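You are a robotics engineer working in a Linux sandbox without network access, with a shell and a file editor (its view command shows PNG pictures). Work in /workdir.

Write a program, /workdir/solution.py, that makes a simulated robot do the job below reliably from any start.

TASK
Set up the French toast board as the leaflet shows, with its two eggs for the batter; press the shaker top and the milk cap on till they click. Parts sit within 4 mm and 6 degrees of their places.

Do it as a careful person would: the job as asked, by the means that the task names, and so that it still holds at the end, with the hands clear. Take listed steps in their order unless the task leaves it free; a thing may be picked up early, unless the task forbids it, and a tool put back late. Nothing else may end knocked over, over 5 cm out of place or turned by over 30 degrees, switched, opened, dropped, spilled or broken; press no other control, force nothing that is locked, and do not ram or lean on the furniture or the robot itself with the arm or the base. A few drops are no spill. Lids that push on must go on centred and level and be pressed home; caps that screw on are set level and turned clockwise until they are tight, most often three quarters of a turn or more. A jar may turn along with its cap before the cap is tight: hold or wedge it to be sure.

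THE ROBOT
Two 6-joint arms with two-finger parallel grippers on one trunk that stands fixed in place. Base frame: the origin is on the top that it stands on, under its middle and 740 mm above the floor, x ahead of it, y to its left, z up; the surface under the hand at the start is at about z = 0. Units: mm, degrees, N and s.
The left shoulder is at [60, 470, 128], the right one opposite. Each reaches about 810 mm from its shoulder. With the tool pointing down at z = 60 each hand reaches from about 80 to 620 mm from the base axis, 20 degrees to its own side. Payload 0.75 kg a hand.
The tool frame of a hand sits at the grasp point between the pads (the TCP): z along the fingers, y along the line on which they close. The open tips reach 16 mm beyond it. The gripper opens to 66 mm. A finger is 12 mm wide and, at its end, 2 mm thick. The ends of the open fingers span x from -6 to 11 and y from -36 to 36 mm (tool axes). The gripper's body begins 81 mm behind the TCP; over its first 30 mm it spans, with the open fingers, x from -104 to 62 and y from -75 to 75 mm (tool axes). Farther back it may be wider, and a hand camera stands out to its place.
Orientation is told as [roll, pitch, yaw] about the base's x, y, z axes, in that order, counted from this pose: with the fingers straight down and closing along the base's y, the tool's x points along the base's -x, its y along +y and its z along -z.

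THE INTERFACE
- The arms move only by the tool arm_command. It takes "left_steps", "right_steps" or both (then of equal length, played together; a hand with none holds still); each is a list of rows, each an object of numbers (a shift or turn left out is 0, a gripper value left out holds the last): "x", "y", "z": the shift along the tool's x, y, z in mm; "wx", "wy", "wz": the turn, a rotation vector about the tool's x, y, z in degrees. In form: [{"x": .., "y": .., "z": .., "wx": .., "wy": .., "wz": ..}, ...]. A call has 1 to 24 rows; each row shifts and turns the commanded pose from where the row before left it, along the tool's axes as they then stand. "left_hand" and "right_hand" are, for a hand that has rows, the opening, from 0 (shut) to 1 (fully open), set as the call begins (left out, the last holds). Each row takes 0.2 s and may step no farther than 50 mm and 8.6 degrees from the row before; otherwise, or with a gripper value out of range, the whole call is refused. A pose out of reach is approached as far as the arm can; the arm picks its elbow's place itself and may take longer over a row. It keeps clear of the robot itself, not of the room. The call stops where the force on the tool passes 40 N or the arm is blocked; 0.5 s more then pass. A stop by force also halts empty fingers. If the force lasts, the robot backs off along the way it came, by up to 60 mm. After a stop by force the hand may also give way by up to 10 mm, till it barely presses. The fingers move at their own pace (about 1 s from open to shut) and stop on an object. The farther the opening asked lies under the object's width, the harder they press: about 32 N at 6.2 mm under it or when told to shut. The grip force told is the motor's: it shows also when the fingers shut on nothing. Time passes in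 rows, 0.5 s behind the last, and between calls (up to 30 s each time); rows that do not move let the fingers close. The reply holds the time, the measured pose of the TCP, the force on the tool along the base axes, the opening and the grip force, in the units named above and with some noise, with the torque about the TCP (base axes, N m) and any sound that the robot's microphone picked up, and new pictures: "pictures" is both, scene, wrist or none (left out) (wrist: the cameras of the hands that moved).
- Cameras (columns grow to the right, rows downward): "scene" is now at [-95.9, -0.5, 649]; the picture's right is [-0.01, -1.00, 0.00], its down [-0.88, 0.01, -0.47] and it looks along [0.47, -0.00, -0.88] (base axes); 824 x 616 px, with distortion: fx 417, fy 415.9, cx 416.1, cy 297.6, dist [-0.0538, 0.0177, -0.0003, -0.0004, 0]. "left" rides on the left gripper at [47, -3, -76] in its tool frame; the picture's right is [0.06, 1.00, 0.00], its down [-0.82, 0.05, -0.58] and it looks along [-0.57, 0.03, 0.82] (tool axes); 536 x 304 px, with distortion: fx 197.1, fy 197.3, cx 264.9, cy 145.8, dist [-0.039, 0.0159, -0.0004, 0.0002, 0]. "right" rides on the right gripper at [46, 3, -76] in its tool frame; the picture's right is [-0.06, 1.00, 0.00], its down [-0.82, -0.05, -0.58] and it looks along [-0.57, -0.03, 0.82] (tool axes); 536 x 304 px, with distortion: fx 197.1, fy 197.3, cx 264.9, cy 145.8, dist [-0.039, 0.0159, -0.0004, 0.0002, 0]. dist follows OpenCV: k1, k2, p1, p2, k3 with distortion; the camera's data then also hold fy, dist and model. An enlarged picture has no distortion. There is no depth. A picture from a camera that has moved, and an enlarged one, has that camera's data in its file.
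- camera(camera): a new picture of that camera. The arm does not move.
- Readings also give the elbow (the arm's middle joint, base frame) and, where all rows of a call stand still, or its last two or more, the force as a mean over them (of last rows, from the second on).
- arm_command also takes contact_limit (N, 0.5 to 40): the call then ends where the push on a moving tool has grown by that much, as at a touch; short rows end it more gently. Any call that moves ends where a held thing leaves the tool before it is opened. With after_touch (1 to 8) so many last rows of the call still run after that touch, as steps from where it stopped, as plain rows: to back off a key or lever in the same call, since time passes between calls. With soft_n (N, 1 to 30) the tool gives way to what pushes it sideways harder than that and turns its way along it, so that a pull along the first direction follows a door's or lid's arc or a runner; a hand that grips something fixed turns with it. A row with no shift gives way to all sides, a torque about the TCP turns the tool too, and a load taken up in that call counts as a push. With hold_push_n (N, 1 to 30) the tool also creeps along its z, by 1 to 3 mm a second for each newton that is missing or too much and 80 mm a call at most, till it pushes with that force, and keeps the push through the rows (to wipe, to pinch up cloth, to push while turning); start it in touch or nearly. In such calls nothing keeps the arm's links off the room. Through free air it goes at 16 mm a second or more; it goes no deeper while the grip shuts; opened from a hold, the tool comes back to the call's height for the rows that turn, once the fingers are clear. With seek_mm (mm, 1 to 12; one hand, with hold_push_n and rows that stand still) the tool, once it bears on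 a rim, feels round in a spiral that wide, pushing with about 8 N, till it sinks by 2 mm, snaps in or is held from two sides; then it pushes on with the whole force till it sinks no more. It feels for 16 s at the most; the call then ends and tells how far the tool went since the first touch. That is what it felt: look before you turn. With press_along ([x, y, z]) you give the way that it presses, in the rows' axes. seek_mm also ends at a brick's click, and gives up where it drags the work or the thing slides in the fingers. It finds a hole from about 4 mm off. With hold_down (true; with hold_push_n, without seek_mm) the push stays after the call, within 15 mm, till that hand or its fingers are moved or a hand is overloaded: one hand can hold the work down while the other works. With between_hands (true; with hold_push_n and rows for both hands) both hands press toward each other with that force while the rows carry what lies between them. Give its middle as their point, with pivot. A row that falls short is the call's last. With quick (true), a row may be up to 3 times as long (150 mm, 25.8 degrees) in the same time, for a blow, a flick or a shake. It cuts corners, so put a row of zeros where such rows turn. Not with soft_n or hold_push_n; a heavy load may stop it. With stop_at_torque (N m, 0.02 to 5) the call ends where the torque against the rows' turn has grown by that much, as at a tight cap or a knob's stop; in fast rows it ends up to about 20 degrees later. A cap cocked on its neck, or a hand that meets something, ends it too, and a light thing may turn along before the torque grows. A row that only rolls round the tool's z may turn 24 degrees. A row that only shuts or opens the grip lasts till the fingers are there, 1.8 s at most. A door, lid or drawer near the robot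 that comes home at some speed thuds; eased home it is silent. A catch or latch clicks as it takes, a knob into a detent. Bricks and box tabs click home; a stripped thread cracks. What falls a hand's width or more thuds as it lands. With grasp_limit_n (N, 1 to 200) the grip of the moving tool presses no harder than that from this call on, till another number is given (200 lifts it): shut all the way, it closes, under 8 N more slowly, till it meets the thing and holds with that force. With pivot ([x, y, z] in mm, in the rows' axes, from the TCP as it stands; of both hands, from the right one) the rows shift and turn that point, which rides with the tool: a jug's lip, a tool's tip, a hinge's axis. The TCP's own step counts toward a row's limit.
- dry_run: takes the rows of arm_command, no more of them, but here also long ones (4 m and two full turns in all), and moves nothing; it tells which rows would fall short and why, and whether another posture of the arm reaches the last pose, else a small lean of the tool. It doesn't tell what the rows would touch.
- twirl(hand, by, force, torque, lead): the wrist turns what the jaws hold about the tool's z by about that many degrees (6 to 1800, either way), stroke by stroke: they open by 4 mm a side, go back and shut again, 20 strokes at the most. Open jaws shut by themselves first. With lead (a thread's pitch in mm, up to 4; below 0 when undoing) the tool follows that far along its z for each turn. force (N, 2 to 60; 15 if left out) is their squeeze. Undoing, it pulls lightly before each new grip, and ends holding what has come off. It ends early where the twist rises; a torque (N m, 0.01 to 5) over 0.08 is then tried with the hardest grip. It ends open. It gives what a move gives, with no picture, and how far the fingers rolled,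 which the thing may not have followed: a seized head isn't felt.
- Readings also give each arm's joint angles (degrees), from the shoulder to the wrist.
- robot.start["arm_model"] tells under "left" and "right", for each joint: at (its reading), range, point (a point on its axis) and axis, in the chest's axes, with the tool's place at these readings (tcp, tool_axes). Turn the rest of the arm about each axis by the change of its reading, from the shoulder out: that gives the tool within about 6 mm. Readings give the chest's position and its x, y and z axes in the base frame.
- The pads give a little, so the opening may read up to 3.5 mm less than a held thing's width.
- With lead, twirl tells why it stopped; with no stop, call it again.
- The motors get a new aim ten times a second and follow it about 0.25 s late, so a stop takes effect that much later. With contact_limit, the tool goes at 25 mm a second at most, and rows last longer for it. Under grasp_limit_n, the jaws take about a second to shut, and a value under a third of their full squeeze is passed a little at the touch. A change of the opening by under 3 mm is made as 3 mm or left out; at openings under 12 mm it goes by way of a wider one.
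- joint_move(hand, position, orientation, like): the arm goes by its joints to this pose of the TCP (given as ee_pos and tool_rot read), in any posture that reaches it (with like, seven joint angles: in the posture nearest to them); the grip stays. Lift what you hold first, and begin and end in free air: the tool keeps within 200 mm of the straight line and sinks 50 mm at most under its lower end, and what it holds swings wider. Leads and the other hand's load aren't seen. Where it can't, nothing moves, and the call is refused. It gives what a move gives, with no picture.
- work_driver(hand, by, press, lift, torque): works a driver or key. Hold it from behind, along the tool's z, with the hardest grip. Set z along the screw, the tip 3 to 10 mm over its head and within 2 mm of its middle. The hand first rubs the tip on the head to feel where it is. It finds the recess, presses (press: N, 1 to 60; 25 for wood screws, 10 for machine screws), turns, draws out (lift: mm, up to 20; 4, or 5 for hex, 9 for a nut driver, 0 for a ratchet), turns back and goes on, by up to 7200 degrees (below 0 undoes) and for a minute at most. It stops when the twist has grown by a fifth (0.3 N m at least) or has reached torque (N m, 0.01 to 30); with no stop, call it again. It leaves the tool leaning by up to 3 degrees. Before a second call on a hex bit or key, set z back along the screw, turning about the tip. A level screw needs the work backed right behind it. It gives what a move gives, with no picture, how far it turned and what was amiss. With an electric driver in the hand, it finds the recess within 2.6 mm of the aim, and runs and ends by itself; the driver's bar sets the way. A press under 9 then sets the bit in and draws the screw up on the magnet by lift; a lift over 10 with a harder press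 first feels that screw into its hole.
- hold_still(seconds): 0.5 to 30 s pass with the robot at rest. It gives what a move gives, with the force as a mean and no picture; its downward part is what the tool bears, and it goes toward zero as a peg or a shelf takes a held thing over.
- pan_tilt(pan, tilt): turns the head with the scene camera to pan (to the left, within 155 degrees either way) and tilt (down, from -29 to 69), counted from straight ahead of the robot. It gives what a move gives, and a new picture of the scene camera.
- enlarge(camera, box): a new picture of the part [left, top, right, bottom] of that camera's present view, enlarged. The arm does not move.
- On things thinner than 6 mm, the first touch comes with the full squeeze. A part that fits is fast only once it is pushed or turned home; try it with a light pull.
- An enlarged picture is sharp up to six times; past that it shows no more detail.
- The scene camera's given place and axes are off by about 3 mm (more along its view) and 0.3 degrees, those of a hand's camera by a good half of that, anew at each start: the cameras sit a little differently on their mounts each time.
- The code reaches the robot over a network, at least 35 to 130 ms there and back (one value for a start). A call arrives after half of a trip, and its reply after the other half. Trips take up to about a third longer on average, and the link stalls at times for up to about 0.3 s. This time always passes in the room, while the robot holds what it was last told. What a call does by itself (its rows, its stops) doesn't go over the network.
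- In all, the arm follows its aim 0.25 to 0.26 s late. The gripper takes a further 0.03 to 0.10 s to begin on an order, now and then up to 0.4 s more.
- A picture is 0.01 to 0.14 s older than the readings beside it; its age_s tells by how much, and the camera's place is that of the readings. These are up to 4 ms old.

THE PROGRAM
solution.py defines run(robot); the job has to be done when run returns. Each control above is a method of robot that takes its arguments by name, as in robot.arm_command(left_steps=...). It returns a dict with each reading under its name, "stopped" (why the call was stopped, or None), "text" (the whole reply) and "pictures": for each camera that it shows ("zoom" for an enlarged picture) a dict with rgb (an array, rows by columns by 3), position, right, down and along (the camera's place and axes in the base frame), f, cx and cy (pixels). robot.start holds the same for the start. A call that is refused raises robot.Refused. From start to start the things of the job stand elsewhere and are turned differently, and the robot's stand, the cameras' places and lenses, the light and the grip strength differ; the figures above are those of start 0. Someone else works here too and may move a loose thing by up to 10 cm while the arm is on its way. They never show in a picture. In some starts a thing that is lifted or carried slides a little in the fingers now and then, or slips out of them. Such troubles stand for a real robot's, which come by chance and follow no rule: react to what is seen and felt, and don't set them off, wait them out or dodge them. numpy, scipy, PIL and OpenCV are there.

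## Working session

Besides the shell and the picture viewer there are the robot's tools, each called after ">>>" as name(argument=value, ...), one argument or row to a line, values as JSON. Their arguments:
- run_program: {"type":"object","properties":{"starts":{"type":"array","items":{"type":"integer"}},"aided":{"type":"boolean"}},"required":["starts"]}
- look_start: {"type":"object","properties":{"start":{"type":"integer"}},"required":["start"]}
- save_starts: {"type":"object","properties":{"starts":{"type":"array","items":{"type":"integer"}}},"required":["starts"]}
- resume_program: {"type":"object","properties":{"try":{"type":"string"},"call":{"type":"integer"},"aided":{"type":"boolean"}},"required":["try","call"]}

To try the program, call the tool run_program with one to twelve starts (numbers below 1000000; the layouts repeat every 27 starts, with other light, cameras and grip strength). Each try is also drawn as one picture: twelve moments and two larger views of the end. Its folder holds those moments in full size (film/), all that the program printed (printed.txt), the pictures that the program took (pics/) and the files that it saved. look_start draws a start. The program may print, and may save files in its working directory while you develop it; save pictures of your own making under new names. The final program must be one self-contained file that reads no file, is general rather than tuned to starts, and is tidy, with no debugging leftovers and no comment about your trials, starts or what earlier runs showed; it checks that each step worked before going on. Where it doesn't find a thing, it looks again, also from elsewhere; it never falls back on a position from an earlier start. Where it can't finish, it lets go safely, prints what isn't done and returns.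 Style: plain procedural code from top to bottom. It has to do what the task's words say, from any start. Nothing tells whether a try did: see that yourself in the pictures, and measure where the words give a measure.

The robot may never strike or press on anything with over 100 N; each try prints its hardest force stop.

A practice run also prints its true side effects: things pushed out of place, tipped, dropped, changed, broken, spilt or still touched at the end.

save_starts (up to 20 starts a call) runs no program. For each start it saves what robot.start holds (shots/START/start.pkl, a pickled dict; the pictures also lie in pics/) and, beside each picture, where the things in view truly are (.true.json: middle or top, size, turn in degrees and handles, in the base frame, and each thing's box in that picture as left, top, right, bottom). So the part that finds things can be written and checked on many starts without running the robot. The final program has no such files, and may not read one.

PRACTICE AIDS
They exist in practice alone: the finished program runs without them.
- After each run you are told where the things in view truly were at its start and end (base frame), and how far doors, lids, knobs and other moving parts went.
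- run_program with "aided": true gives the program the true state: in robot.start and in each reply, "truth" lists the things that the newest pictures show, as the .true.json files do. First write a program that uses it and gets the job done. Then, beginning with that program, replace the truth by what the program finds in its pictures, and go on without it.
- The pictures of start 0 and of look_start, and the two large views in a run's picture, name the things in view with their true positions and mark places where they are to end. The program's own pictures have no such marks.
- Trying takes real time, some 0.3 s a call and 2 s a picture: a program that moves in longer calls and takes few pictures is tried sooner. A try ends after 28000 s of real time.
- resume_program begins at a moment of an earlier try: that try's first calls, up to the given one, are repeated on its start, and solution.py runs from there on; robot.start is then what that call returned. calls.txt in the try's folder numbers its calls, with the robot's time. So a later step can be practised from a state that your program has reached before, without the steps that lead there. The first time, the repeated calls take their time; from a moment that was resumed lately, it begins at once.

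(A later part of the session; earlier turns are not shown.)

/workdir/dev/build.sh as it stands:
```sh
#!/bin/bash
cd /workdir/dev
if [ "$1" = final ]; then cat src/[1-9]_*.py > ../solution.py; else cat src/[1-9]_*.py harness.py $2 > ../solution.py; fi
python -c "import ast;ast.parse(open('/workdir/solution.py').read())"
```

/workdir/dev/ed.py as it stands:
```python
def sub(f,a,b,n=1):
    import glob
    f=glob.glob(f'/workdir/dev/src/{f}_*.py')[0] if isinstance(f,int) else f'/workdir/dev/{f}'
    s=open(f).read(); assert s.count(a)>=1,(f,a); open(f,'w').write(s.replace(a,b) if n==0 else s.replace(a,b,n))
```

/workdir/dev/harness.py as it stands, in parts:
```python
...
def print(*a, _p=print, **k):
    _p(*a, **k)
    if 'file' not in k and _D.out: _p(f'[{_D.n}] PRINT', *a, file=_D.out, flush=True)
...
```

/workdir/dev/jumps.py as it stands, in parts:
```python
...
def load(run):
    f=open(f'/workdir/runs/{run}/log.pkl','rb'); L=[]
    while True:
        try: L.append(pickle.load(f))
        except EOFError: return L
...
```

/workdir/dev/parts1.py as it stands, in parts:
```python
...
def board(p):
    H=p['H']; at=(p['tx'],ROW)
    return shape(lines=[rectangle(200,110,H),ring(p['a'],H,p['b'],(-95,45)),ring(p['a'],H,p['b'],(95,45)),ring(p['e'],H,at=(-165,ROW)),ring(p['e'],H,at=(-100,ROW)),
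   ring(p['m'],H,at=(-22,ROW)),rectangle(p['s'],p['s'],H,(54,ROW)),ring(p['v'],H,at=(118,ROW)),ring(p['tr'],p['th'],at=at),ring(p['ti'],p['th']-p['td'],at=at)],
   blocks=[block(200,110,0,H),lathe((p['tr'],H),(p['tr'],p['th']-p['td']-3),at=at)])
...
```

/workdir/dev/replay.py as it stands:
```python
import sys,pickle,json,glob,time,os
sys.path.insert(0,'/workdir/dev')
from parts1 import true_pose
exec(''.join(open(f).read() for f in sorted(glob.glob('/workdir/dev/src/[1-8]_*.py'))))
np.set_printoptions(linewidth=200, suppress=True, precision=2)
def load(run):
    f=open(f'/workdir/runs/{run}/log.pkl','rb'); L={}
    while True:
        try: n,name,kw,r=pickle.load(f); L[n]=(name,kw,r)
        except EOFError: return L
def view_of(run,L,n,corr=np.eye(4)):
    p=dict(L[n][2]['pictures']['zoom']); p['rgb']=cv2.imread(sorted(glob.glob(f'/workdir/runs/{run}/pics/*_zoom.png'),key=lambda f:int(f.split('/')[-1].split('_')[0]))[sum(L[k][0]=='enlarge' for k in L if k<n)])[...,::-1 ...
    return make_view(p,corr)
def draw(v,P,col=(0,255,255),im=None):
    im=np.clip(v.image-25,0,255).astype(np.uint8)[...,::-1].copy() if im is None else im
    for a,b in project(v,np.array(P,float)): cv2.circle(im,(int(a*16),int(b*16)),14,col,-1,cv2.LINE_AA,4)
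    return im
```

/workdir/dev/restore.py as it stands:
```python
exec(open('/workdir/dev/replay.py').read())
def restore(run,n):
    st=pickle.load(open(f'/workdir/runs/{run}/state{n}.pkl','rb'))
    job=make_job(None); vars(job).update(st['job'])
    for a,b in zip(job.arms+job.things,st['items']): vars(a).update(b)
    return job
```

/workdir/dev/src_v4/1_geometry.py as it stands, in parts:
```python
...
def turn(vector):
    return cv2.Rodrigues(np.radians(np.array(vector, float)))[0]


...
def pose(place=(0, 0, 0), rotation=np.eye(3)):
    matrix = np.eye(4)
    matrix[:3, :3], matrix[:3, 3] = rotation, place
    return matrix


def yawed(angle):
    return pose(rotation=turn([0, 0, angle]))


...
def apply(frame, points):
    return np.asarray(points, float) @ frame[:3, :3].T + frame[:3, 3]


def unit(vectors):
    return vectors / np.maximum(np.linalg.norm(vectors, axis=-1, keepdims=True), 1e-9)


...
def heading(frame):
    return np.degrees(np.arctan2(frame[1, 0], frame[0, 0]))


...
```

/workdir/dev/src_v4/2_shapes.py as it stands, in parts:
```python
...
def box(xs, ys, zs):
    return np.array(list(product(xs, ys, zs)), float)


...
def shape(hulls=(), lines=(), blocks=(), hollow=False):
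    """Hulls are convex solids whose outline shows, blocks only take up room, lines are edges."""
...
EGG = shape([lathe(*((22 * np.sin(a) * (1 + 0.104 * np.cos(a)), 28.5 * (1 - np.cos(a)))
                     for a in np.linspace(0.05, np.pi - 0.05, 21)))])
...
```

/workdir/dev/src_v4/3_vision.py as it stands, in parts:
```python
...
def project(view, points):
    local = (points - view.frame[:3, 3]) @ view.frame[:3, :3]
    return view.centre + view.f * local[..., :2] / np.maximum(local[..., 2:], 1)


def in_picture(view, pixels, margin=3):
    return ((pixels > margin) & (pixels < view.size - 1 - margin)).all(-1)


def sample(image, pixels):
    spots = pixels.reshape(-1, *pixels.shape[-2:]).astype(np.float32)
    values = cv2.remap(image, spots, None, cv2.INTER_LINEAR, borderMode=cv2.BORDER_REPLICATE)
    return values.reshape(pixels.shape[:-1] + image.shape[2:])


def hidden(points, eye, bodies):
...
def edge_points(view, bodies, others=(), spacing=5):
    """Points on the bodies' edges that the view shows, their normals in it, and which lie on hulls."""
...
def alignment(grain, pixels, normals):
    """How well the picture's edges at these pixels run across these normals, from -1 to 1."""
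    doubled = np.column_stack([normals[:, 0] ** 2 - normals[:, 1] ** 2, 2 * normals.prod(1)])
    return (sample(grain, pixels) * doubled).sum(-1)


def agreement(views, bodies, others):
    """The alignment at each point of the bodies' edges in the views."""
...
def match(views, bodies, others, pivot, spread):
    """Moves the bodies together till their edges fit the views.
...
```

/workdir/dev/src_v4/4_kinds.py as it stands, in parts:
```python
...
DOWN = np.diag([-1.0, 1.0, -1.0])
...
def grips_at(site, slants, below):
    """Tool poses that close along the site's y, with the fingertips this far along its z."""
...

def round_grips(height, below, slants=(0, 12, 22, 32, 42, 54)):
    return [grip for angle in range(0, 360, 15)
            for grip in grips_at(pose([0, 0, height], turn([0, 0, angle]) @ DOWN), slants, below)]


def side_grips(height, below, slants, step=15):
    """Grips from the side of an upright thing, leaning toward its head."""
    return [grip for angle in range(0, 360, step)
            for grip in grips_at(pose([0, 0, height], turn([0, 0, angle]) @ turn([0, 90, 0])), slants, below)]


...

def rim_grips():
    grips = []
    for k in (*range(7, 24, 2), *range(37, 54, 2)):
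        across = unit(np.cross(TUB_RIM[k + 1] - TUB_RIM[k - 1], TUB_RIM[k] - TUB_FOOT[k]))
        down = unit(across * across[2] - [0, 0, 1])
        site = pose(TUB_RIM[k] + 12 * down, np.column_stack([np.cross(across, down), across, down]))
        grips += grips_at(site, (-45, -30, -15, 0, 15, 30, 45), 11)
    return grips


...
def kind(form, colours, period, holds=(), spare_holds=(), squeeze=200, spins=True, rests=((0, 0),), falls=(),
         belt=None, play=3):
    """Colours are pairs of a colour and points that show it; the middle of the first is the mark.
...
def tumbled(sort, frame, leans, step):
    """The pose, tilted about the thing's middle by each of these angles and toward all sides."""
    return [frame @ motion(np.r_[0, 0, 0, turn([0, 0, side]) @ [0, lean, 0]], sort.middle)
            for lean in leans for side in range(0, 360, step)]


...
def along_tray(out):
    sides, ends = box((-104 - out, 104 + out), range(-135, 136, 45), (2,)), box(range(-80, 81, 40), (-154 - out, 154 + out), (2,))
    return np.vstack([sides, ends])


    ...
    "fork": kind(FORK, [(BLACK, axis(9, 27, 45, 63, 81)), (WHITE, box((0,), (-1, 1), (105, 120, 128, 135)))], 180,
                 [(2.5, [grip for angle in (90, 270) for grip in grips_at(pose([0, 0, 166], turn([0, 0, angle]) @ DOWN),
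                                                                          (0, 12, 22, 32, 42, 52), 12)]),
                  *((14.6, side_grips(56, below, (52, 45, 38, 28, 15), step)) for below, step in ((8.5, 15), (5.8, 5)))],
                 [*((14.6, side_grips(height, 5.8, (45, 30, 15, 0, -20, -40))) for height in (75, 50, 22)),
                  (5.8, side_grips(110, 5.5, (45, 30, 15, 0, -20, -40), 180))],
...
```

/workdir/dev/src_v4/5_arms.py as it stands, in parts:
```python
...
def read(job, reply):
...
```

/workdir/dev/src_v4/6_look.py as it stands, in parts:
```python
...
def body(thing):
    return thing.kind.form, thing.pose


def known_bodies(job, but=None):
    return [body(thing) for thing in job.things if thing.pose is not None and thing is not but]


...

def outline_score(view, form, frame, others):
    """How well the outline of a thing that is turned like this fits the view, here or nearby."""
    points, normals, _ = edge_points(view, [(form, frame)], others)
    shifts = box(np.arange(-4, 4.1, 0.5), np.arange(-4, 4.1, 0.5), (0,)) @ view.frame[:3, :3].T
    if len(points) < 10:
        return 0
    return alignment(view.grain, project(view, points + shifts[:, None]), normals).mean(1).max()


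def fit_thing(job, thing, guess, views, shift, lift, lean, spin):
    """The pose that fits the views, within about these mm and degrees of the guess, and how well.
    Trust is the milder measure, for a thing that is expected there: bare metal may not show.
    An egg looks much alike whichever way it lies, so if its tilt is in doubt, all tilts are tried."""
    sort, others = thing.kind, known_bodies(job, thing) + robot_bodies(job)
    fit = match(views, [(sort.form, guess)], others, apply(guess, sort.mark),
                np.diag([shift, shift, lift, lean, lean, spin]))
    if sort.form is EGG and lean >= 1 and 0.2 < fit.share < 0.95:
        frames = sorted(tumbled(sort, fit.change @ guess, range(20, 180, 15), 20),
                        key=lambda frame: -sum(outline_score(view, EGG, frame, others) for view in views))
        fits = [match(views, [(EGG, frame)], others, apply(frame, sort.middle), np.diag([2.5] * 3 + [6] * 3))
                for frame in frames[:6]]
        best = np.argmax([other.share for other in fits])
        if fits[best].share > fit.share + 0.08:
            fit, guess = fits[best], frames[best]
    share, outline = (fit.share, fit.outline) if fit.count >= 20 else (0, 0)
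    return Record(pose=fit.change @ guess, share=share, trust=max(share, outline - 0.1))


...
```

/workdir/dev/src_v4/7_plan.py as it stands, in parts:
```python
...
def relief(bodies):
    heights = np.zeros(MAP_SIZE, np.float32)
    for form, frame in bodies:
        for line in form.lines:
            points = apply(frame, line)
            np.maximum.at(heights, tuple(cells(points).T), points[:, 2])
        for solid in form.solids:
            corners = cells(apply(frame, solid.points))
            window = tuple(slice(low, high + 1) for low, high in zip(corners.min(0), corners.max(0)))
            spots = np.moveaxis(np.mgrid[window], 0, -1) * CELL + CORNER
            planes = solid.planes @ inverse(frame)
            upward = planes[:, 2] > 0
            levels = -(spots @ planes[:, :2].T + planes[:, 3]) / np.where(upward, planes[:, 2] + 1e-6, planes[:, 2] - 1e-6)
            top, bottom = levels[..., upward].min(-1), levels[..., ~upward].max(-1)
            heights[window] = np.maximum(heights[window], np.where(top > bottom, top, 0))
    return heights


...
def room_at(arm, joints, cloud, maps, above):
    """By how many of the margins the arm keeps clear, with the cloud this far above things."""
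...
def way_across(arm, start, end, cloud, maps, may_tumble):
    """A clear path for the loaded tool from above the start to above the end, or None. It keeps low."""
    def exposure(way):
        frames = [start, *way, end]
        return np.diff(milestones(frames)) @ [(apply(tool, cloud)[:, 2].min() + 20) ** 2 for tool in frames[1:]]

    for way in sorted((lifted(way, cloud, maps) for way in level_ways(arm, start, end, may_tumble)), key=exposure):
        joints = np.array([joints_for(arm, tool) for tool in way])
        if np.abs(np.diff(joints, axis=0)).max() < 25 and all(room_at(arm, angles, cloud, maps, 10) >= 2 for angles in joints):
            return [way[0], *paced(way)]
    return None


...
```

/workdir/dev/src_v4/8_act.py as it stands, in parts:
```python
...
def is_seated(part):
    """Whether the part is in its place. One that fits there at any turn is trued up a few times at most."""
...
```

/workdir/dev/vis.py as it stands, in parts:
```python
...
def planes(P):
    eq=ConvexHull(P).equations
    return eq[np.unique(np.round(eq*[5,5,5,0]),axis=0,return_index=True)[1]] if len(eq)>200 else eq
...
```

```bash
cd /workdir/dev; cat > e.py <<'E'
from ed import sub
sub(6,'''def outline_score(view, form, frame, others):
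    """How well the outline of a thing that is turned like this fits the view, here or nearby."""
    points, normals, _ = edge_points(view, [(form, frame)], others)
    shifts = box(np.arange(-4, 4.1, 0.5), np.arange(-4, 4.1, 0.5), (0,)) @ view.frame[:3, :3].T
    if len(points) < 10:
        return 0
    return alignment(view.grain, project(view, points + shifts[:, None]), normals).mean(1).max()
''','''def outline_score(views, form, frame, others):
    """How well the outline of a thing that is turned like this fits each view, here or nearby."""
    total = 0
    for view in views:
        points, normals, _ = edge_points(view, [(form, frame)], others)
        shifts = box(np.arange(-4, 4.1, 0.5), np.arange(-4, 4.1, 0.5), (0,)) @ view.frame[:3, :3].T
        if len(points) >= 10:
            total += alignment(view.grain, project(view, points + shifts[:, None]), normals).mean(1).max()
    return total / len(views)
''')
sub(6,'''        frames = sorted(tumbled(sort, fit.change @ guess, range(20, 180, 15), 20),
                        key=lambda frame: -sum(outline_score(view, EGG, frame, others) for view in views))
        fits = [match(views, [(EGG, frame)], others, apply(frame, sort.middle), np.diag([2.5] * 3 + [6] * 3))
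                for frame in frames[:6]]
        best = np.argmax([other.share for other in fits])
        if fits[best].share > fit.share + 0.08:
            fit, guess = fits[best], frames[best]
''','''        frames = tumbled(sort, fit.change @ guess, range(20, 180, 15), 20)
        best = fit.share + outline_score(views, EGG, fit.change @ guess, others) + 0.14
        for frame in sorted(frames, key=lambda frame: -outline_score(views, EGG, frame, others))[:6]:
            other = match(views, [(EGG, frame)], others, apply(frame, sort.middle), np.diag([2.5] * 3 + [6] * 3))
            worth = other.share + outline_score(views, EGG, other.change @ frame, others)
            if worth > best:
                best, fit, guess = worth, other, frame
''')
# long lines
sub(4,'''    return [grip for angle in range(0, 360, 15)
            for grip in grips_at(pose([0, 0, height], turn([0, 0, angle]) @ DOWN) @ pose([7, 0, 0]), (6, 12, 22, 32, 42), 0)]''',
'''    sites = [yawed(angle) @ pose([-7, 0, height], DOWN) for angle in range(0, 360, 15)]
    return [grip for site in sites for grip in grips_at(site, (6, 12, 22, 32, 42), 0)]''')
sub(4,'''    sides, ends = box((-104 - out, 104 + out), range(-135, 136, 45), (2,)), box(range(-80, 81, 40), (-154 - out, 154 + out), (2,))
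    return np.vstack([sides, ends])''','''    return np.vstack([box((-104 - out, 104 + out), range(-135, 136, 45), (2,)),
                      box(range(-80, 81, 40), (-154 - out, 154 + out), (2,))])''')
sub(4,'''                 [(2.5, [grip for angle in (90, 270) for grip in grips_at(pose([0, 0, 166], turn([0, 0, angle]) @ DOWN),
                                                                          (0, 12, 22, 32, 42, 52), 12)]),
                  *((14.6, side_grips(56, below, (52, 45, 38, 28, 15), step)) for below, step in ((8.5, 15), (5.8, 5)))],
''','''                 [(2.5, round_grips(166, 12, (0, 12, 22, 32, 42, 52), (90, 270))),
                  (14.6, side_grips(56, 8.5, (52, 45, 38, 28, 15))),
                  (14.6, side_grips(56, 5.8, (52, 45, 38, 28, 15), 5))],
''')
sub(4,'''def round_grips(height, below, slants=(0, 12, 22, 32, 42, 54)):
    return [grip for angle in range(0, 360, 15)
            for grip in grips_at(pose([0, 0, height], turn([0, 0, angle]) @ DOWN), slants, below)]''',
'''def round_grips(height, below, slants=(0, 12, 22, 32, 42, 54), angles=range(0, 360, 15)):
    """Grips from above an upright thing."""
    return [grip for angle in angles for grip in grips_at(yawed(angle) @ pose([0, 0, height], DOWN), slants, below)]''')
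sub(4,'''def rim_grips():
''','''def rim_grips():
    """Grips on the long walls of a tub."""
''')
sub(7,'''            levels = -(spots @ planes[:, :2].T + planes[:, 3]) / np.where(upward, planes[:, 2] + 1e-6, planes[:, 2] - 1e-6)
''','''            levels = -(spots @ planes[:, :2].T + planes[:, 3]) / (planes[:, 2] + np.where(upward, 1e-6, -1e-6))
''')
sub(7,'''        if np.abs(np.diff(joints, axis=0)).max() < 25 and all(room_at(arm, angles, cloud, maps, 10) >= 2 for angles in joints):
''','''        smooth = np.abs(np.diff(joints, axis=0)).max() < 25
        if smooth and all(room_at(arm, angles, cloud, maps, 10) >= 2 for angles in joints):
''')
E
python e.py; awk 'length>120{print FILENAME": "FNR": "length}' src/*.py; cat > t.py <<'E'
import glob, numpy as np
def ld(d):
    g={}; exec(''.join(open(f).read() for f in sorted(glob.glob(d+'/[1-8]_*.py'))),g); return g
a,b=ld('src'),ld('src_v4')
print(np.abs(np.array(a['press_grips'](12))-np.array(b['press_grips'](12))).max())
for k in a['KINDS']:
    A,B=a['KINDS'][k],b['KINDS'][k]
    print(k,[ (w==v, float(np.abs(np.array(x)-np.array(y)).max().round(9))) for (w,x),(v,y) in zip([*A.holds,*A.spare_holds],[*B.holds,*B.spare_holds])], all(np.allclose(p[1],q[1]) for p,q in zip(A.colours,B.colours)))
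E
python t.py; cat x_drop.py; cat drop.txt
```

```text
3.552713678800501e-15
board [] True
tray [] True
tub [(True, 0.0)] True
vanilla [(True, 0.0)] True
cap [(True, 0.0), (True, 0.0)] True
shaker [(True, 0.0)] True
milk [(True, 0.0)] True
egg [(True, 0.0)] True
fork [(True, 0.0), (True, 0.0), (True, 0.0), (True, 0.0), (True, 0.0), (True, 0.0), (True, 0.0)] True
top [(True, 0.0), (True, 0.0)] True

_DROPS = {}
@_wrap('run')
def _(g, robot):
    rng = _D.rng = np.random.default_rng(int(abs(robot.start['left_ee_pos'][0] * 10 + robot.start['right_ee_pos'][1] * 1000)))
    names = eval(open('/workdir/dev/drop.txt').read())
    for k in rng.choice(len(names), min(3, len(names)), replace=False): _DROPS[names[k]] = rng.uniform(0.12, 0.6), rng.choice([0, 22])
    g(robot)
@_wrap('put')
def _(g, job, thing, plan):
    if thing.name not in _DROPS or in_place(plan.origin, plan.goal) or robot_resumed(job): return g(job, thing, plan)
    share, lean = _DROPS.pop(thing.name); arm = plan.arm; k = max(int(share * len(plan.across)), 2)
    glide(job, arm, plan.across[0], 10); follow(job, arm, plan.across[1:k])
    rest = plan.across[k:k + 3]
    if lean and thing.kind.belt is not None or lean and thing.name == 'shaker':
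        t = tool_pose(arm); t = motion(np.r_[0, 0, 0, t[:3, 1] * lean * _D.rng.choice([-1, 1])], t[:3, 3]); glide(job, arm, t @ tool_pose(arm), 10); rest = [tool_pose(arm)] * 3
    dbg('PRINT DROP', thing.name, share, lean, (tool_pose(arm) @ arm.held)[:3, 3].round())
    arm.held = None
    follow(job, arm, rest, **{arm.name + '_hand': min(arm.gap + 14, 66) / 66})
    raise Setback('dropped on purpose')
def robot_resumed(job): return job.robot.start['time'] > 0
['tub','cap','top','fork']
```

```bash
cd /workdir/dev; echo "['egg','vanilla','fork']" > drop.txt; ./build.sh dev x_drop.py
```

```text
(no output)
```

>>> run_program(
  starts=[171,172,173,174,175,176],
  aided=true,
)

```text
start 171: the program ran to its end; ended at 945 s after 823 calls; force stops 0; side effects: none; picture: runs/033_start171/film.png
truly, at the start (base frame, mm): station board middle [342.0, -10.0, 36.0], turned -94.0 degrees; dipping tub middle [466.0, 332.0, 42.0], turned -95.0 degrees; dipping tub middle [447.0, -345.0, 42.0], turned -90.0 degrees; white egg middle [358.0, 387.0, 32.0], turned -95.0 degrees; white egg middle [350.0, 297.0, 32.0], turned -95.0 degrees; small milk bottle middle [329.0, -277.0, 59.0], turned -90.0 degrees; square cinnamon shaker middle [329.0, -351.0, 44.0], turned -90.0 degrees; vanilla bottle middle [328.0, -419.0, 49.0], turned -90.0 degrees; beating fork middle [275.0, 349.0, 18.0], turned 175.0 degrees; milk bottle cap middle [76.0, -302.0, 6.0], turned 109.0 degrees; shaker top middle [252.0, -262.0, 12.0], turned -129.0 degrees; milk and spice tray middle [359.0, -345.0, 6.0], turned -90.0 degrees; french toast board leaflet middle [637.0, -6.0, 133.0], turned -89.0 degrees; egg tray middle [379.0, 340.0, 8.0], turned -95.0 degrees
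truly, at the end (base frame, mm): station board middle [342.0, -10.0, 36.0], turned -94.0 degrees; dipping tub middle [395.0, 81.0, 54.0], turned -95.0 degrees; dipping tub middle [381.0, -108.0, 54.0], turned -94.0 degrees; white egg middle [282.0, 95.0, 44.0], turned -127.0 degrees; white egg middle [287.0, 159.0, 44.0], turned -24.0 degrees; small milk bottle middle [276.0, 16.0, 71.0], turned -93.0 degrees; square cinnamon shaker middle [271.0, -58.0, 56.0], turned -4.0 degrees; vanilla bottle middle [265.0, -123.0, 61.0], turned -99.0 degrees; beating fork middle [261.0, -177.0, 118.0], turned 86.0 degrees; milk bottle cap middle [276.0, 16.0, 123.0], turned 27.0 degrees; shaker top middle [271.0, -58.0, 91.0], turned -89.0 degrees; yellow napkin middle [136.0, 749.0, 24.0], its own corners [[103.0, 779.0, 1.0], [124.0, 631.0, 5.0], [165.0, 775.0, 59.0], [144.0, 873.0, -11.0]], 22% lying open; milk and spice tray middle [359.0, -345.0, 6.0], turned -90.0 degrees; egg tray middle [379.0, 340.0, 8.0], turned -95.0 degrees
Setback: dropped on purpose
Setback: the shaker is not where it was
Setback: dropped on purpose
Setback: dropped on purpose
The board is set up.

start 172: the program ran to its end; ended at 1092 s after 878 calls; force stops 0; side effects: none; picture: runs/033_start172/film.png
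truly, at the start (base frame, mm): station board middle [374.0, 38.0, 36.0], turned -95.0 degrees; dipping tub middle [469.0, 423.0, 42.0], turned -87.0 degrees; dipping tub middle [471.0, -318.0, 42.0], turned -86.0 degrees; white egg middle [354.0, 462.0, 32.0], turned -87.0 degrees; white egg middle [359.0, 372.0, 32.0], turned -87.0 degrees; small milk bottle middle [348.0, -259.0, 59.0], turned -86.0 degrees; square cinnamon shaker middle [354.0, -333.0, 44.0], turned -86.0 degrees; vanilla bottle middle [359.0, -401.0, 49.0], turned -86.0 degrees; beating fork middle [278.0, 413.0, 18.0], turned -177.0 degrees; milk bottle cap middle [140.0, -243.0, 6.0], turned 19.0 degrees; shaker top middle [279.0, -268.0, 12.0], turned 28.0 degrees; milk and spice tray middle [383.0, -325.0, 6.0], turned -86.0 degrees; french toast board leaflet middle [636.0, 30.0, 133.0], turned -91.0 degrees; egg tray middle [381.0, 418.0, 8.0], turned -87.0 degrees
truly, at the end (base frame, mm): station board middle [374.0, 38.0, 36.0], turned -95.0 degrees; dipping tub middle [428.0, 129.0, 54.0], turned -98.0 degrees; dipping tub middle [411.0, -61.0, 54.0], turned -95.0 degrees; white egg middle [317.0, 143.0, 44.0], turned -138.0 degrees; white egg middle [323.0, 209.0, 44.0], turned -36.0 degrees; small milk bottle middle [309.0, 67.0, 71.0], turned -96.0 degrees; square cinnamon shaker middle [302.0, -9.0, 56.0], turned -6.0 degrees; vanilla bottle middle [295.0, -74.0, 61.0], turned -101.0 degrees; beating fork middle [291.0, -127.0, 118.0], turned 85.0 degrees; milk bottle cap middle [309.0, 67.0, 123.0], turned -45.0 degrees; shaker top middle [302.0, -9.0, 91.0], turned 82.0 degrees; egg tray middle [379.0, 418.0, 8.0], turned -87.0 degrees; milk and spice tray middle [383.0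, -325.0, 6.0], turned -86.0 degrees
Setback: dropped on purpose
Setback: dropped on purpose
Setback: the fork is not where it was
Setback: dropped on purpose
Setback: the fork is not where it was
Setback: the fingers haven't closed on the fork alone
The board is set up.

start 173: the program ran to its end; ended at 957 s after 813 calls; force stops 0; side effects: none; picture: runs/033_start173/film.png
truly, at the start (base frame, mm): station board middle [321.0, 3.0, 36.0], turned -90.0 degrees; dipping tub middle [427.0, 364.0, 42.0], turned -92.0 degrees; dipping tub middle [418.0, -383.0, 42.0], turned -96.0 degrees; white egg middle [316.0, 413.0, 32.0], turned -92.0 degrees; white egg middle [313.0, 323.0, 32.0], turned -92.0 degrees; small milk bottle middle [308.0, -302.0, 59.0], turned -96.0 degrees; square cinnamon shaker middle [300.0, -376.0, 44.0], turned -96.0 degrees; vanilla bottle middle [292.0, -444.0, 49.0], turned -96.0 degrees; beating fork middle [236.0, 371.0, 18.0], turned 178.0 degrees; milk bottle cap middle [93.0, -296.0, 6.0], turned -48.0 degrees; shaker top middle [229.0, -380.0, 12.0], turned -160.0 degrees; french toast board leaflet middle [580.0, -10.0, 133.0], turned -90.0 degrees; milk and spice tray middle [330.0, -373.0, 6.0], turned -96.0 degrees; egg tray middle [340.0, 367.0, 8.0], turned -92.0 degrees
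truly, at the end (base frame, mm): station board middle [321.0, 3.0, 36.0], turned -90.0 degrees; dipping tub middle [366.0, 97.0, 54.0], turned -89.0 degrees; dipping tub middle [367.0, -91.0, 54.0], turned -90.0 degrees; white egg middle [254.0, 104.0, 44.0], turned -137.0 degrees; white egg middle [253.0, 168.0, 44.0], turned -61.0 degrees; small milk bottle middle [252.0, 24.0, 71.0], turned -88.0 degrees; square cinnamon shaker middle [254.0, -50.0, 56.0], turned -90.0 degrees; vanilla bottle middle [253.0, -115.0, 61.0], turned -89.0 degrees; beating fork middle [253.0, -169.0, 118.0], turned -90.0 degrees; milk bottle cap middle [252.0, 24.0, 123.0], turned -123.0 degrees; shaker top middle [254.0, -50.0, 91.0], turned -145.0 degrees; milk and spice tray middle [330.0, -373.0, 6.0], turned -96.0 degrees; yellow napkin middle [86.0, 749.0, 24.0], its own corners [[53.0, 779.0, 1.0], [74.0, 631.0, 5.0], [115.0, 775.0, 59.0], [94.0, 873.0, -11.0]], 22% lying open; egg tray middle [340.0, 367.0, 8.0], turned -92.0 degrees
Setback: dropped on purpose
Setback: dropped on purpose
Setback: dropped on purpose
The board is set up.

start 174: the program ran to its end; ended at 1089 s after 941 calls; force stops 0; side effects: none; picture: runs/033_start174/film.png
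truly, at the start (base frame, mm): station board middle [288.0, 56.0, 36.0], turned -155.0 degrees; dipping tub middle [431.0, 407.0, 42.0], turned -98.0 degrees; dipping tub middle [484.0, -306.0, 42.0], turned -84.0 degrees; white egg middle [326.0, 468.0, 32.0], turned -98.0 degrees; white egg middle [313.0, 379.0, 32.0], turned -98.0 degrees; small milk bottle middle [359.0, -251.0, 59.0], turned -84.0 degrees; square cinnamon shaker middle [367.0, -324.0, 44.0], turned -84.0 degrees; vanilla bottle middle [374.0, -392.0, 49.0], turned -84.0 degrees; beating fork middle [241.0, 435.0, 18.0], turned 172.0 degrees; milk bottle cap middle [90.0, -309.0, 6.0], turned -87.0 degrees; shaker top middle [119.0, -224.0, 8.0], turned -6.0 degrees; milk and spice tray middle [396.0, -315.0, 6.0], turned -84.0 degrees; french toast board leaflet middle [632.0, 80.0, 133.0], turned -89.0 degrees; egg tray middle [344.0, 420.0, 8.0], turned -98.0 degrees
truly, at the end (base frame, mm): station board middle [288.0, 56.0, 36.0], turned -155.0 degrees; dipping tub middle [394.0, 54.0, 54.0], turned -154.0 degrees; dipping tub middle [221.0, -25.0, 54.0], turned 26.0 degrees; white egg middle [410.0, 188.0, 44.0], turned 179.0 degrees; white egg middle [350.0, 161.0, 44.0], turned -133.0 degrees; small milk bottle middle [279.0, 128.0, 71.0], turned 25.0 degrees; square cinnamon shaker middle [211.0, 95.0, 56.0], turned -65.0 degrees; vanilla bottle middle [152.0, 68.0, 61.0], turned -161.0 degrees; beating fork middle [103.0, 45.0, 118.0], turned -156.0 degrees; milk bottle cap middle [279.0, 128.0, 123.0], turned 29.0 degrees; shaker top middle [211.0, 95.0, 91.0], turned 50.0 degrees; egg tray middle [344.0, 420.0, 8.0], turned -98.0 degrees; yellow napkin middle [136.0, 799.0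, 24.0], its own corners [[103.0, 829.0, 1.0], [124.0, 681.0, 5.0], [165.0, 825.0, 59.0], [144.0, 923.0, -11.0]], 22% lying open; milk and spice tray middle [396.0, -315.0, 6.0], turned -84.0 degrees
Setback: dropped on purpose
Setback: the cap is not where it was
Setback: dropped on purpose
Setback: dropped on purpose
The board is set up.

start 175: the program ran to its end; ended at 960 s after 845 calls; force stops 0; side effects: none; picture: runs/033_start175/film.png
truly, at the start (base frame, mm): station board middle [368.0, 95.0, 36.0], turned -91.0 degrees; dipping tub middle [434.0, 456.0, 42.0], turned -91.0 degrees; dipping tub middle [478.0, -271.0, 42.0], turned -84.0 degrees; white egg middle [322.0, 503.0, 32.0], turned -91.0 degrees; white egg middle [321.0, 413.0, 32.0], turned -91.0 degrees; small milk bottle middle [353.0, -216.0, 59.0], turned -84.0 degrees; square cinnamon shaker middle [361.0, -290.0, 44.0], turned -84.0 degrees; vanilla bottle middle [368.0, -357.0, 49.0], turned -84.0 degrees; beating fork middle [242.0, 458.0, 18.0], turned 179.0 degrees; milk bottle cap middle [251.0, -214.0, 10.0], turned -40.0 degrees; shaker top middle [181.0, -324.0, 8.0], turned -20.0 degrees; milk and spice tray middle [390.0, -281.0, 6.0], turned -84.0 degrees; french toast board leaflet middle [634.0, 75.0, 133.0], turned -90.0 degrees; egg tray middle [346.0, 457.0, 8.0], turned -91.0 degrees
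truly, at the end (base frame, mm): station board middle [368.0, 95.0, 36.0], turned -91.0 degrees; dipping tub middle [416.0, 189.0, 54.0], turned -91.0 degrees; dipping tub middle [412.0, 0.0, 54.0], turned -89.0 degrees; white egg middle [303.0, 195.0, 44.0], turned -151.0 degrees; white egg middle [304.0, 260.0, 44.0], turned -64.0 degrees; small milk bottle middle [300.0, 118.0, 71.0], turned -91.0 degrees; square cinnamon shaker middle [300.0, 42.0, 56.0], turned -92.0 degrees; vanilla bottle middle [299.0, -21.0, 61.0], turned -91.0 degrees; beating fork middle [298.0, -77.0, 118.0], turned -91.0 degrees; milk bottle cap middle [300.0, 118.0, 123.0], turned 48.0 degrees; shaker top middle [300.0, 42.0, 91.0], turned 53.0 degrees; egg tray middle [346.0, 457.0, 8.0], turned -91.0 degrees; milk and spice tray middle [390.0, -281.0, 6.0], turned -84.0 degrees
Setback: dropped on purpose
Setback: dropped on purpose
Setback: the left arm was stopped: out of reach
Setback: dropped on purpose
The board is set up.

start 176: the program ran to its end; ended at 1247 s after 1014 calls; force stops 0; side effects: none; picture: runs/033_start176/film.png
truly, at the start (base frame, mm): station board middle [369.0, -15.0, 36.0], turned -92.0 degrees; dipping tub middle [454.0, 367.0, 42.0], turned -83.0 degrees; dipping tub middle [467.0, -361.0, 42.0], turned -87.0 degrees; white egg middle [336.0, 398.0, 32.0], turned -83.0 degrees; white egg middle [347.0, 309.0, 32.0], turned -83.0 degrees; small milk bottle middle [345.0, -301.0, 59.0], turned -87.0 degrees; square cinnamon shaker middle [349.0, -374.0, 44.0], turned -87.0 degrees; vanilla bottle middle [354.0, -442.0, 49.0], turned -87.0 degrees; beating fork middle [263.0, 344.0, 18.0], turned -173.0 degrees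; milk bottle cap middle [86.0, -289.0, 6.0], turned -92.0 degrees; shaker top middle [284.0, -397.0, 12.0], turned 80.0 degrees; milk and spice tray middle [379.0, -367.0, 6.0], turned -87.0 degrees; french toast board leaflet middle [633.0, -22.0, 133.0], turned -90.0 degrees; egg tray middle [366.0, 357.0, 8.0], turned -83.0 degrees
truly, at the end (base frame, mm): station board middle [369.0, -15.0, 36.0], turned -92.0 degrees; dipping tub middle [418.0, 78.0, 54.0], turned -94.0 degrees; dipping tub middle [410.0, -111.0, 54.0], turned -92.0 degrees; white egg middle [306.0, 87.0, 44.0], turned -130.0 degrees; white egg middle [309.0, 152.0, 44.0], turned -105.0 degrees; small milk bottle middle [302.0, 9.0, 71.0], turned -92.0 degrees; square cinnamon shaker middle [299.0, -66.0, 56.0], turned -1.0 degrees; vanilla bottle middle [297.0, -131.0, 61.0], turned -86.0 degrees; beating fork middle [296.0, -184.0, 118.0], turned 88.0 degrees; milk bottle cap middle [302.0, 9.0, 123.0], turned -169.0 degrees; shaker top middle [299.0, -66.0, 91.0], turned 93.0 degrees; yellow napkin middle [136.0, 749.0, 24.0], its own corners [[103.0, 779.0, 1.0], [124.0, 631.0, 5.0], [165.0, 775.0, 59.0], [144.0, 873.0, -11.0]], 22% lying open; milk and spice tray middle [379.0, -367.0, 6.0], turned -87.0 degrees; egg tray middle [367.0, 357.0, 8.0], turned -83.0 degrees
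Setback: dropped on purpose
Setback: dropped on purpose
Setback: dropped on purpose
The board is set up.
```

```bash
cd /workdir/dev; python final.py 033; for s in 171 172 174 176; do echo == $s; grep -E "fit .* vanilla|SEAT vanilla|PLAN vanilla|DROP vanilla" ../runs/033_start$s/debug.txt | sed 's/  */ /g; s/ d \[[^]]*\]//; s/share //' | cut -c1-150 | tail -9; done
```

```text
033_start171 calls 823 worst 1.6mm yaw 5 tilt 0 ['vanilla e0.9 y5 t0']
033_start172 calls 878 worst 2.5mm yaw 6 tilt 0 ['vanilla e1.0 y6 t0']
033_start173 calls 813 worst 1.4mm yaw 2 tilt 0 []
033_start174 calls 941 worst 1.6mm yaw 6 tilt 4 ['white egg e1.4 y0 t4', 'vanilla e0.4 y6 t0']
033_start175 calls 845 worst 1.7mm yaw 2 tilt 0 []
033_start176 calls 1014 worst 2.2mm yaw 6 tilt 0 ['vanilla e0.5 y6 t0']
== 171
[617] fit look_closer vanilla 2 0.83/0.86 n 281 [ 359.5 -359.6 3.8] yaw 91.2 tilt 0.2 | e-t [ 2.6 2.3 -0.7] yaw -89.0 tilt 0 z 4.0
[619] PLAN vanilla right gap 44 tilt 0 q [ 20. -2. 119. 0. 63. -57.] -> [ 59. 13. 97. 0. 70. -12.] 2.7s total 885s pics 173
[623] fit spot vanilla 1 0.79/0.87 n 77 [ 359.4 -359.4 4.3] yaw 91.2 tilt 0.1 | e-t [ 2.4 2.5 -0.2] yaw -89.0 tilt 0 z 4.0
[627] fit spot vanilla 1 0.79/0.88 n 80 [ 359.3 -359.4 4.7] yaw 91.1 tilt 0.1 | e-t [2.3 2.5 0.2] yaw -89.0 tilt 0 z 4.0
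[630] fit spot vanilla 1 0.87/0.90 n 103 [ 359.3 -359.2 4.7] yaw 91.1 tilt 0.2 | e-t [2.2 2.7 0.2] yaw -89.0 tilt 0 z 4.0
[640] fit check_hold vanilla 2 0.77/0.80 n 229 [ 268.9 -119.6 72.4] yaw 85.7 tilt 0.4 | e-t [ 0.6 2.6 -0.1] yaw -95.0 tilt 0 z 72.0
[645] fit check_hold vanilla 2 0.79/0.84 n 226 [ 268. -120.6 35.9] yaw 86.5 tilt 0.1 | e-t [1. 3.5 0.4] yaw -98.0 tilt 0 z 35.0
[660] fit measure vanilla 2 0.83/0.89 n 209 [ 266.5 -120.6 16.2] yaw 86.2 tilt 0.2 | e-t [ 1.5 2.6 -0.3] yaw -99.0 tilt 0 z 16.0
[663] SEAT vanilla [ 1.2 -1. 0.2 0.3 0.1 -179.8] True False
== 172
[594] fit search vanilla 2 0.83/0.88 n 309 [ 254.2 -272.1 5.5] yaw 92.7 tilt 0.2 | e-t [2.2 3. 1. ] yaw -95.0 tilt 0 z 4.0
[596] PLAN vanilla right gap 44 tilt 0 q [ 46. -10. 128. 1. 61. -3.] -> [60. 23. 82. 1. 74. 18.] 3.1s total 956s pics 171
[600] fit spot vanilla 1 0.75/0.75 n 71 [ 259.7 -268.9 5.6] yaw 92.7 tilt 4.0 | e-t [5.4 4.1 1. ] yaw -95.0 tilt 0 z 4.0
[604] fit spot vanilla 1 0.74/0.72 n 78 [ 260.9 -267.1 6.2] yaw 92.8 tilt 5.9 | e-t [5.6 4.8 1.5] yaw -95.0 tilt 0 z 4.0
[607] fit spot vanilla 1 0.74/0.82 n 109 [ 257.9 -268.9 5.1] yaw 92.7 tilt 3.6 | e-t [4.2 3.8 0.6] yaw -95.0 tilt 0 z 4.0
[614] fit check_hold vanilla 2 0.84/0.90 n 303 [294.5 -73.5 47.5] yaw 82.5 tilt 4.1 | e-t [ 3. 3.3 -0.1] yaw -104.0 tilt 4 z 46.0
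[618] fit check_hold vanilla 2 0.81/0.90 n 294 [300. -71.9 41.9] yaw 83.4 tilt 0.6 | e-t [3.1 2.6 0.4] yaw -102.0 tilt 0 z 42.0
[637] fit measure vanilla 2 0.79/0.84 n 259 [298.5 -71.3 15.9] yaw 83.0 tilt 0.1 | e-t [ 3.5 2.7 -0.6] yaw -101.0 tilt 0 z 16.0
[641] SEAT vanilla [ 1.1 -0.7 -0.1 0.1 0.1 178.4] True False
== 174
[727] fit spot vanilla 1 0.57/0.66 n 105 [ 222.2 -319.6 29.4] yaw 91.5 tilt 99.2 | e-t [ 3. 1.5 -2.7] yaw 86.0 tilt 104 z -9.0
[731] fit spot vanilla 1 0.79/0.79 n 113 [ 221.1 -319.7 26.1] yaw 94.2 tilt 96.9 | e-t [ 2.1 1.4 -4.3] yaw 86.0 tilt 104 z -9.0
[734] fit spot vanilla 1 0.70/0.70 n 106 [ 222.8 -320.4 30.2] yaw 91.7 tilt 99.6 | e-t [ 3.3 1.2 -2.3] yaw 86.0 tilt 104 z -9.0
[743] fit check_hold vanilla 2 0.76/0.77 n 165 [153. 66.3 80.4] yaw -155.8 tilt 4.6 | e-t [4. 3.2 0.7] yaw -161.0 tilt 5 z 77.0
[748] fit check_hold vanilla 2 0.79/0.84 n 168 [157.7 71.9 39.6] yaw -155.2 tilt 0.2 | e-t [3.8 3.1 0.1] yaw -161.0 tilt 0 z 39.0
[767] fit measure vanilla 2 0.76/0.85 n 238 [156.2 70.8 17. ] yaw -156.4 tilt 0.2 | e-t [4.2 2.6 0.5] yaw -161.0 tilt 0 z 16.0
[770] SEAT vanilla [ 0.5 0.3 1. -0.2 0.1 -1.1] True False
[941] fit recheck vanilla 1 0.66/0.82 n 177 [156.2 70.8 17.1] yaw -159.4 tilt 0.2 | e-t [4.2 2.6 0.6] yaw -161.0 tilt 0 z 16.0
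[941] fit recheck vanilla 1 0.66/0.82 n 176 [156.2 70.8 17.1] yaw -159.6 tilt 0.2 | e-t [4.2 2.6 0.6] yaw -161.0 tilt 0 z 16.0
== 176
[590] fit search vanilla 2 0.89/0.95 n 235 [ 256.6 -239.9 0.4] yaw -96.7 tilt 0.2 | e-t [ 3.4 -5.8 -0.1] yaw -90.0 tilt 0 z 0.0
[592] PLAN vanilla right gap 44 tilt 0 q [ 52. -3. 122. -1. 60. -2.] -> [55. 14. 95. -0. 69. -3.] 3.6s total 914s pics 168
[596] fit spot vanilla 1 0.73/0.78 n 73 [ 260. -236.9 0.6] yaw -96.7 tilt 3.0 | e-t [ 5. -4.1 0.1] yaw -90.0 tilt 0 z 0.0
[600] fit spot vanilla 1 0.74/0.78 n 77 [ 261.3 -234.3 1.1] yaw -96.7 tilt 4.9 | e-t [ 5.5 -3. 0.5] yaw -90.0 tilt 0 z 0.0
[603] fit spot vanilla 1 0.76/0.76 n 106 [ 260.3 -237.2 0.7] yaw -96.7 tilt 3.3 | e-t [ 5.1 -4.4 0.1] yaw -90.0 tilt 0 z 0.0
[610] fit check_hold vanilla 2 0.80/0.89 n 249 [ 298.5 -138.9 48.9] yaw -91.7 tilt 4.0 | e-t [ 4.4 -5.8 0.3] yaw -86.0 tilt 4 z 47.0
[615] fit check_hold vanilla 2 0.78/0.91 n 237 [ 301.4 -136.4 40.8] yaw -91.7 tilt 0.1 | e-t [ 4.4 -6.4 0.3] yaw -86.0 tilt 0 z 41.0
[633] fit measure vanilla 2 0.80/0.85 n 219 [ 301. -137.3 15.9] yaw -92.1 tilt 0.2 | e-t [ 4. -6.1 -0.6] yaw -86.0 tilt 0 z 16.0
[636] SEAT vanilla [ 0.8 -0.5 -0.1 0. -0.2 0.1] True False
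```

```bash
cd /workdir/dev; rm -f a.png; python - <<'E'
import cv2, numpy as np
ims=[cv2.imread(f'/workdir/runs/033_start{s}/o{n:04d}_fit.jpg') for s,n in ((176,590),(176,633),(171,660))]
w=max(i.shape[1] for i in ims); cv2.imwrite('a.png',np.vstack([np.pad(i,((0,0),(0,w-i.shape[1]),(0,0))) for i in ims]))
E
```

```text
(no output)
```

View /workdir/dev/a.png

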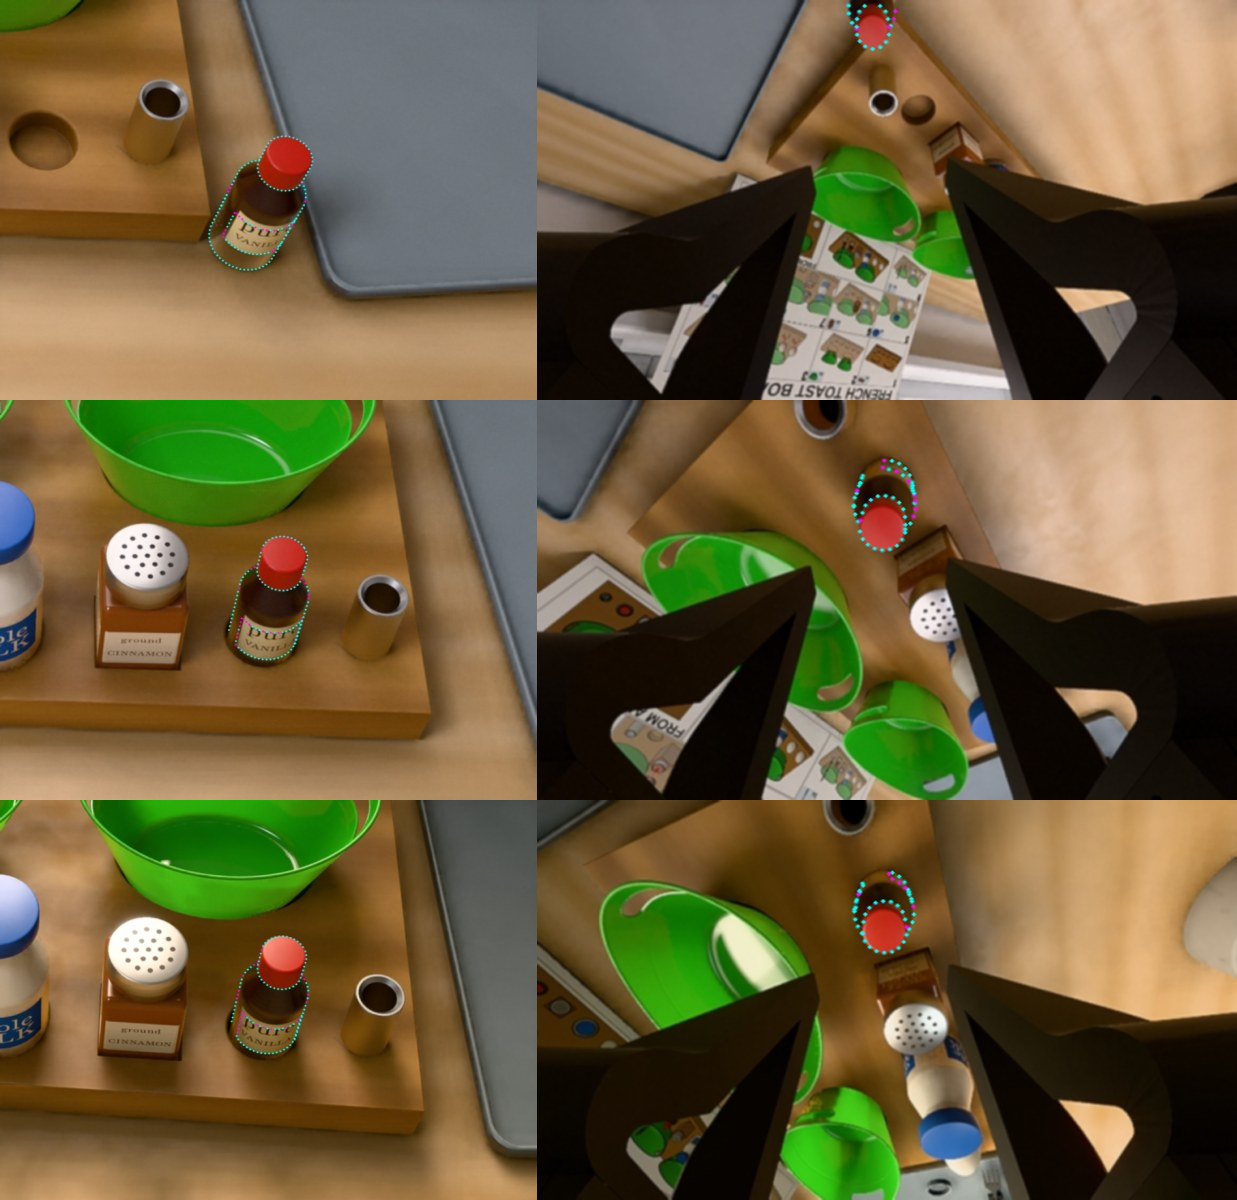

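```bash
cd /workdir/dev; cat > t.py <<'E'
exec(open('restore.py').read())
import re
def step_score(view, form, frame, others, half, d):
    tot=0
    r=np.hypot(*form.lines[0][0,:2]); zs=np.linspace(form.lines[0][:,2].min()+2,form.lines[0][:,2].max()-2,12)
    for e in (90-half,90+half,270-half,270+half):
        P=np.array([[[r*np.cos(np.radians(e+k)),r*np.sin(np.radians(e+k)),z] for z in zs] for k in (-d,0,d)])
        W=apply(frame,P); n=frame[:3,:3]@[np.cos(np.radians(e)),np.sin(np.radians(e)),0]
        facing=unit(view.frame[:3,3]-W[1].mean(0))@n
        px=project(view,W); ok=in_picture(view,px[1])&~hidden(W[1],view.frame[:3,3],others)
        if facing>0.25 and ok.sum()>4:
            t=np.log(sample(view.image,px))[:,ok]
            tot+=np.linalg.norm(np.median(t[2]-t[0],axis=0))
    return tot
rows=[]
for d in sorted(glob.glob('/workdir/runs/03[0-3]*')):
    run=d.split('/')[-1]; L=load(run); states=sorted(int(x.split('state')[-1][:-4]) for x in glob.glob(d+'/state*.pkl'))
    for line in open(d+'/debug.txt'):
        m=re.match(r'\[(\d+)\]\s+fit measure (vanilla|milk) .*e-t .* yaw (\S+) tilt (\S+)',line)
        if not m or float(m[4])>5: continue
        n=int(m[1]); nx=[s for s in states if s>n]
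        if not nx: continue
        job=restore(run,nx[0]); th=[p for p in job.parts if p.name==m[2]][0]
        if th.pose is None or not is_seated(th): continue
        v=view_of(run,L,n,job.level); others=known_bodies(job,th)
        P=match([v],[body(th)],others,apply(th.pose,th.kind.mark),np.diag([2.5,2.5,2.5,1,1,.01])).change@th.pose
        err=lambda T:(heading(T)-float(m[3])+90)%180-90
        fr=[P@yawed(a) for a in range(-12,13)]; half=61 if m[2]=='vanilla' else 60
        a=max(fr,key=lambda T:agreement([v],[(th.kind.form,T)],others).sum())
        b=max(fr,key=lambda T:step_score(v,th.kind.form,T,others,half,3))
        c=max(fr,key=lambda T:step_score(v,th.kind.form,T,others,half,5))
        rows.append((m[2],run[-3:],round(heading(job.board.pose)),*[round(err(T)) for T in (th.pose,a,b,c)]))
for name in ('vanilla','milk'):
    R=[r for r in rows if r[0]==name]; E=np.array([r[3:] for r in R])
    print(name,len(R),'rms',np.sqrt((E**2).mean(0)).round(1),'max',np.abs(E).max(0),'mean',E.mean(0).round(1))
    print([r[1:] for r in R if max(map(abs,r[3:]))>3])
E
timeout 560 python t.py
```

```text
vanilla 30 rms [2.  6.1 5.2 5.7] max [ 6 17 14 14] mean [0.4 1.8 0.8 1.5]
[('114', -89, 0, 8, 0, 2), ('117', -94, 0, 5, -1, -1), ('128', 0, 0, 0, 8, 7), ('139', -9, 1, 12, 1, 2), ('142', -4, -2, -12, -14, -14), ('115', -4, 1, -4, -6, -6), ('128', 0, 0, -1, 10, 8), ('139', -9, 0, 12, 1, 1), ('t74', 0, 0, -1, 7, 7), ('155', 0, 0, -1, 9, 8), ('166', -9, 1, 13, 1, 13), ('169', -3, 0, -9, -12, -12), ('182', 0, 0, -1, 7, 10), ('t74', 0, 0, 0, 8, 7), ('171', -94, 5, 17, 0, -1), ('172', -95, 4, 1, -1, -1), ('174', -155, 5, 2, 1, 3), ('176', -92, -6, 0, -1, 0)]
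milk 30 rms [0.7 0.9 1.  1.5] max [2 2 4 4] mean [ 0.   0.2  0.  -0.4]
[('173', -90, -2, 1, -4, -4)]
```

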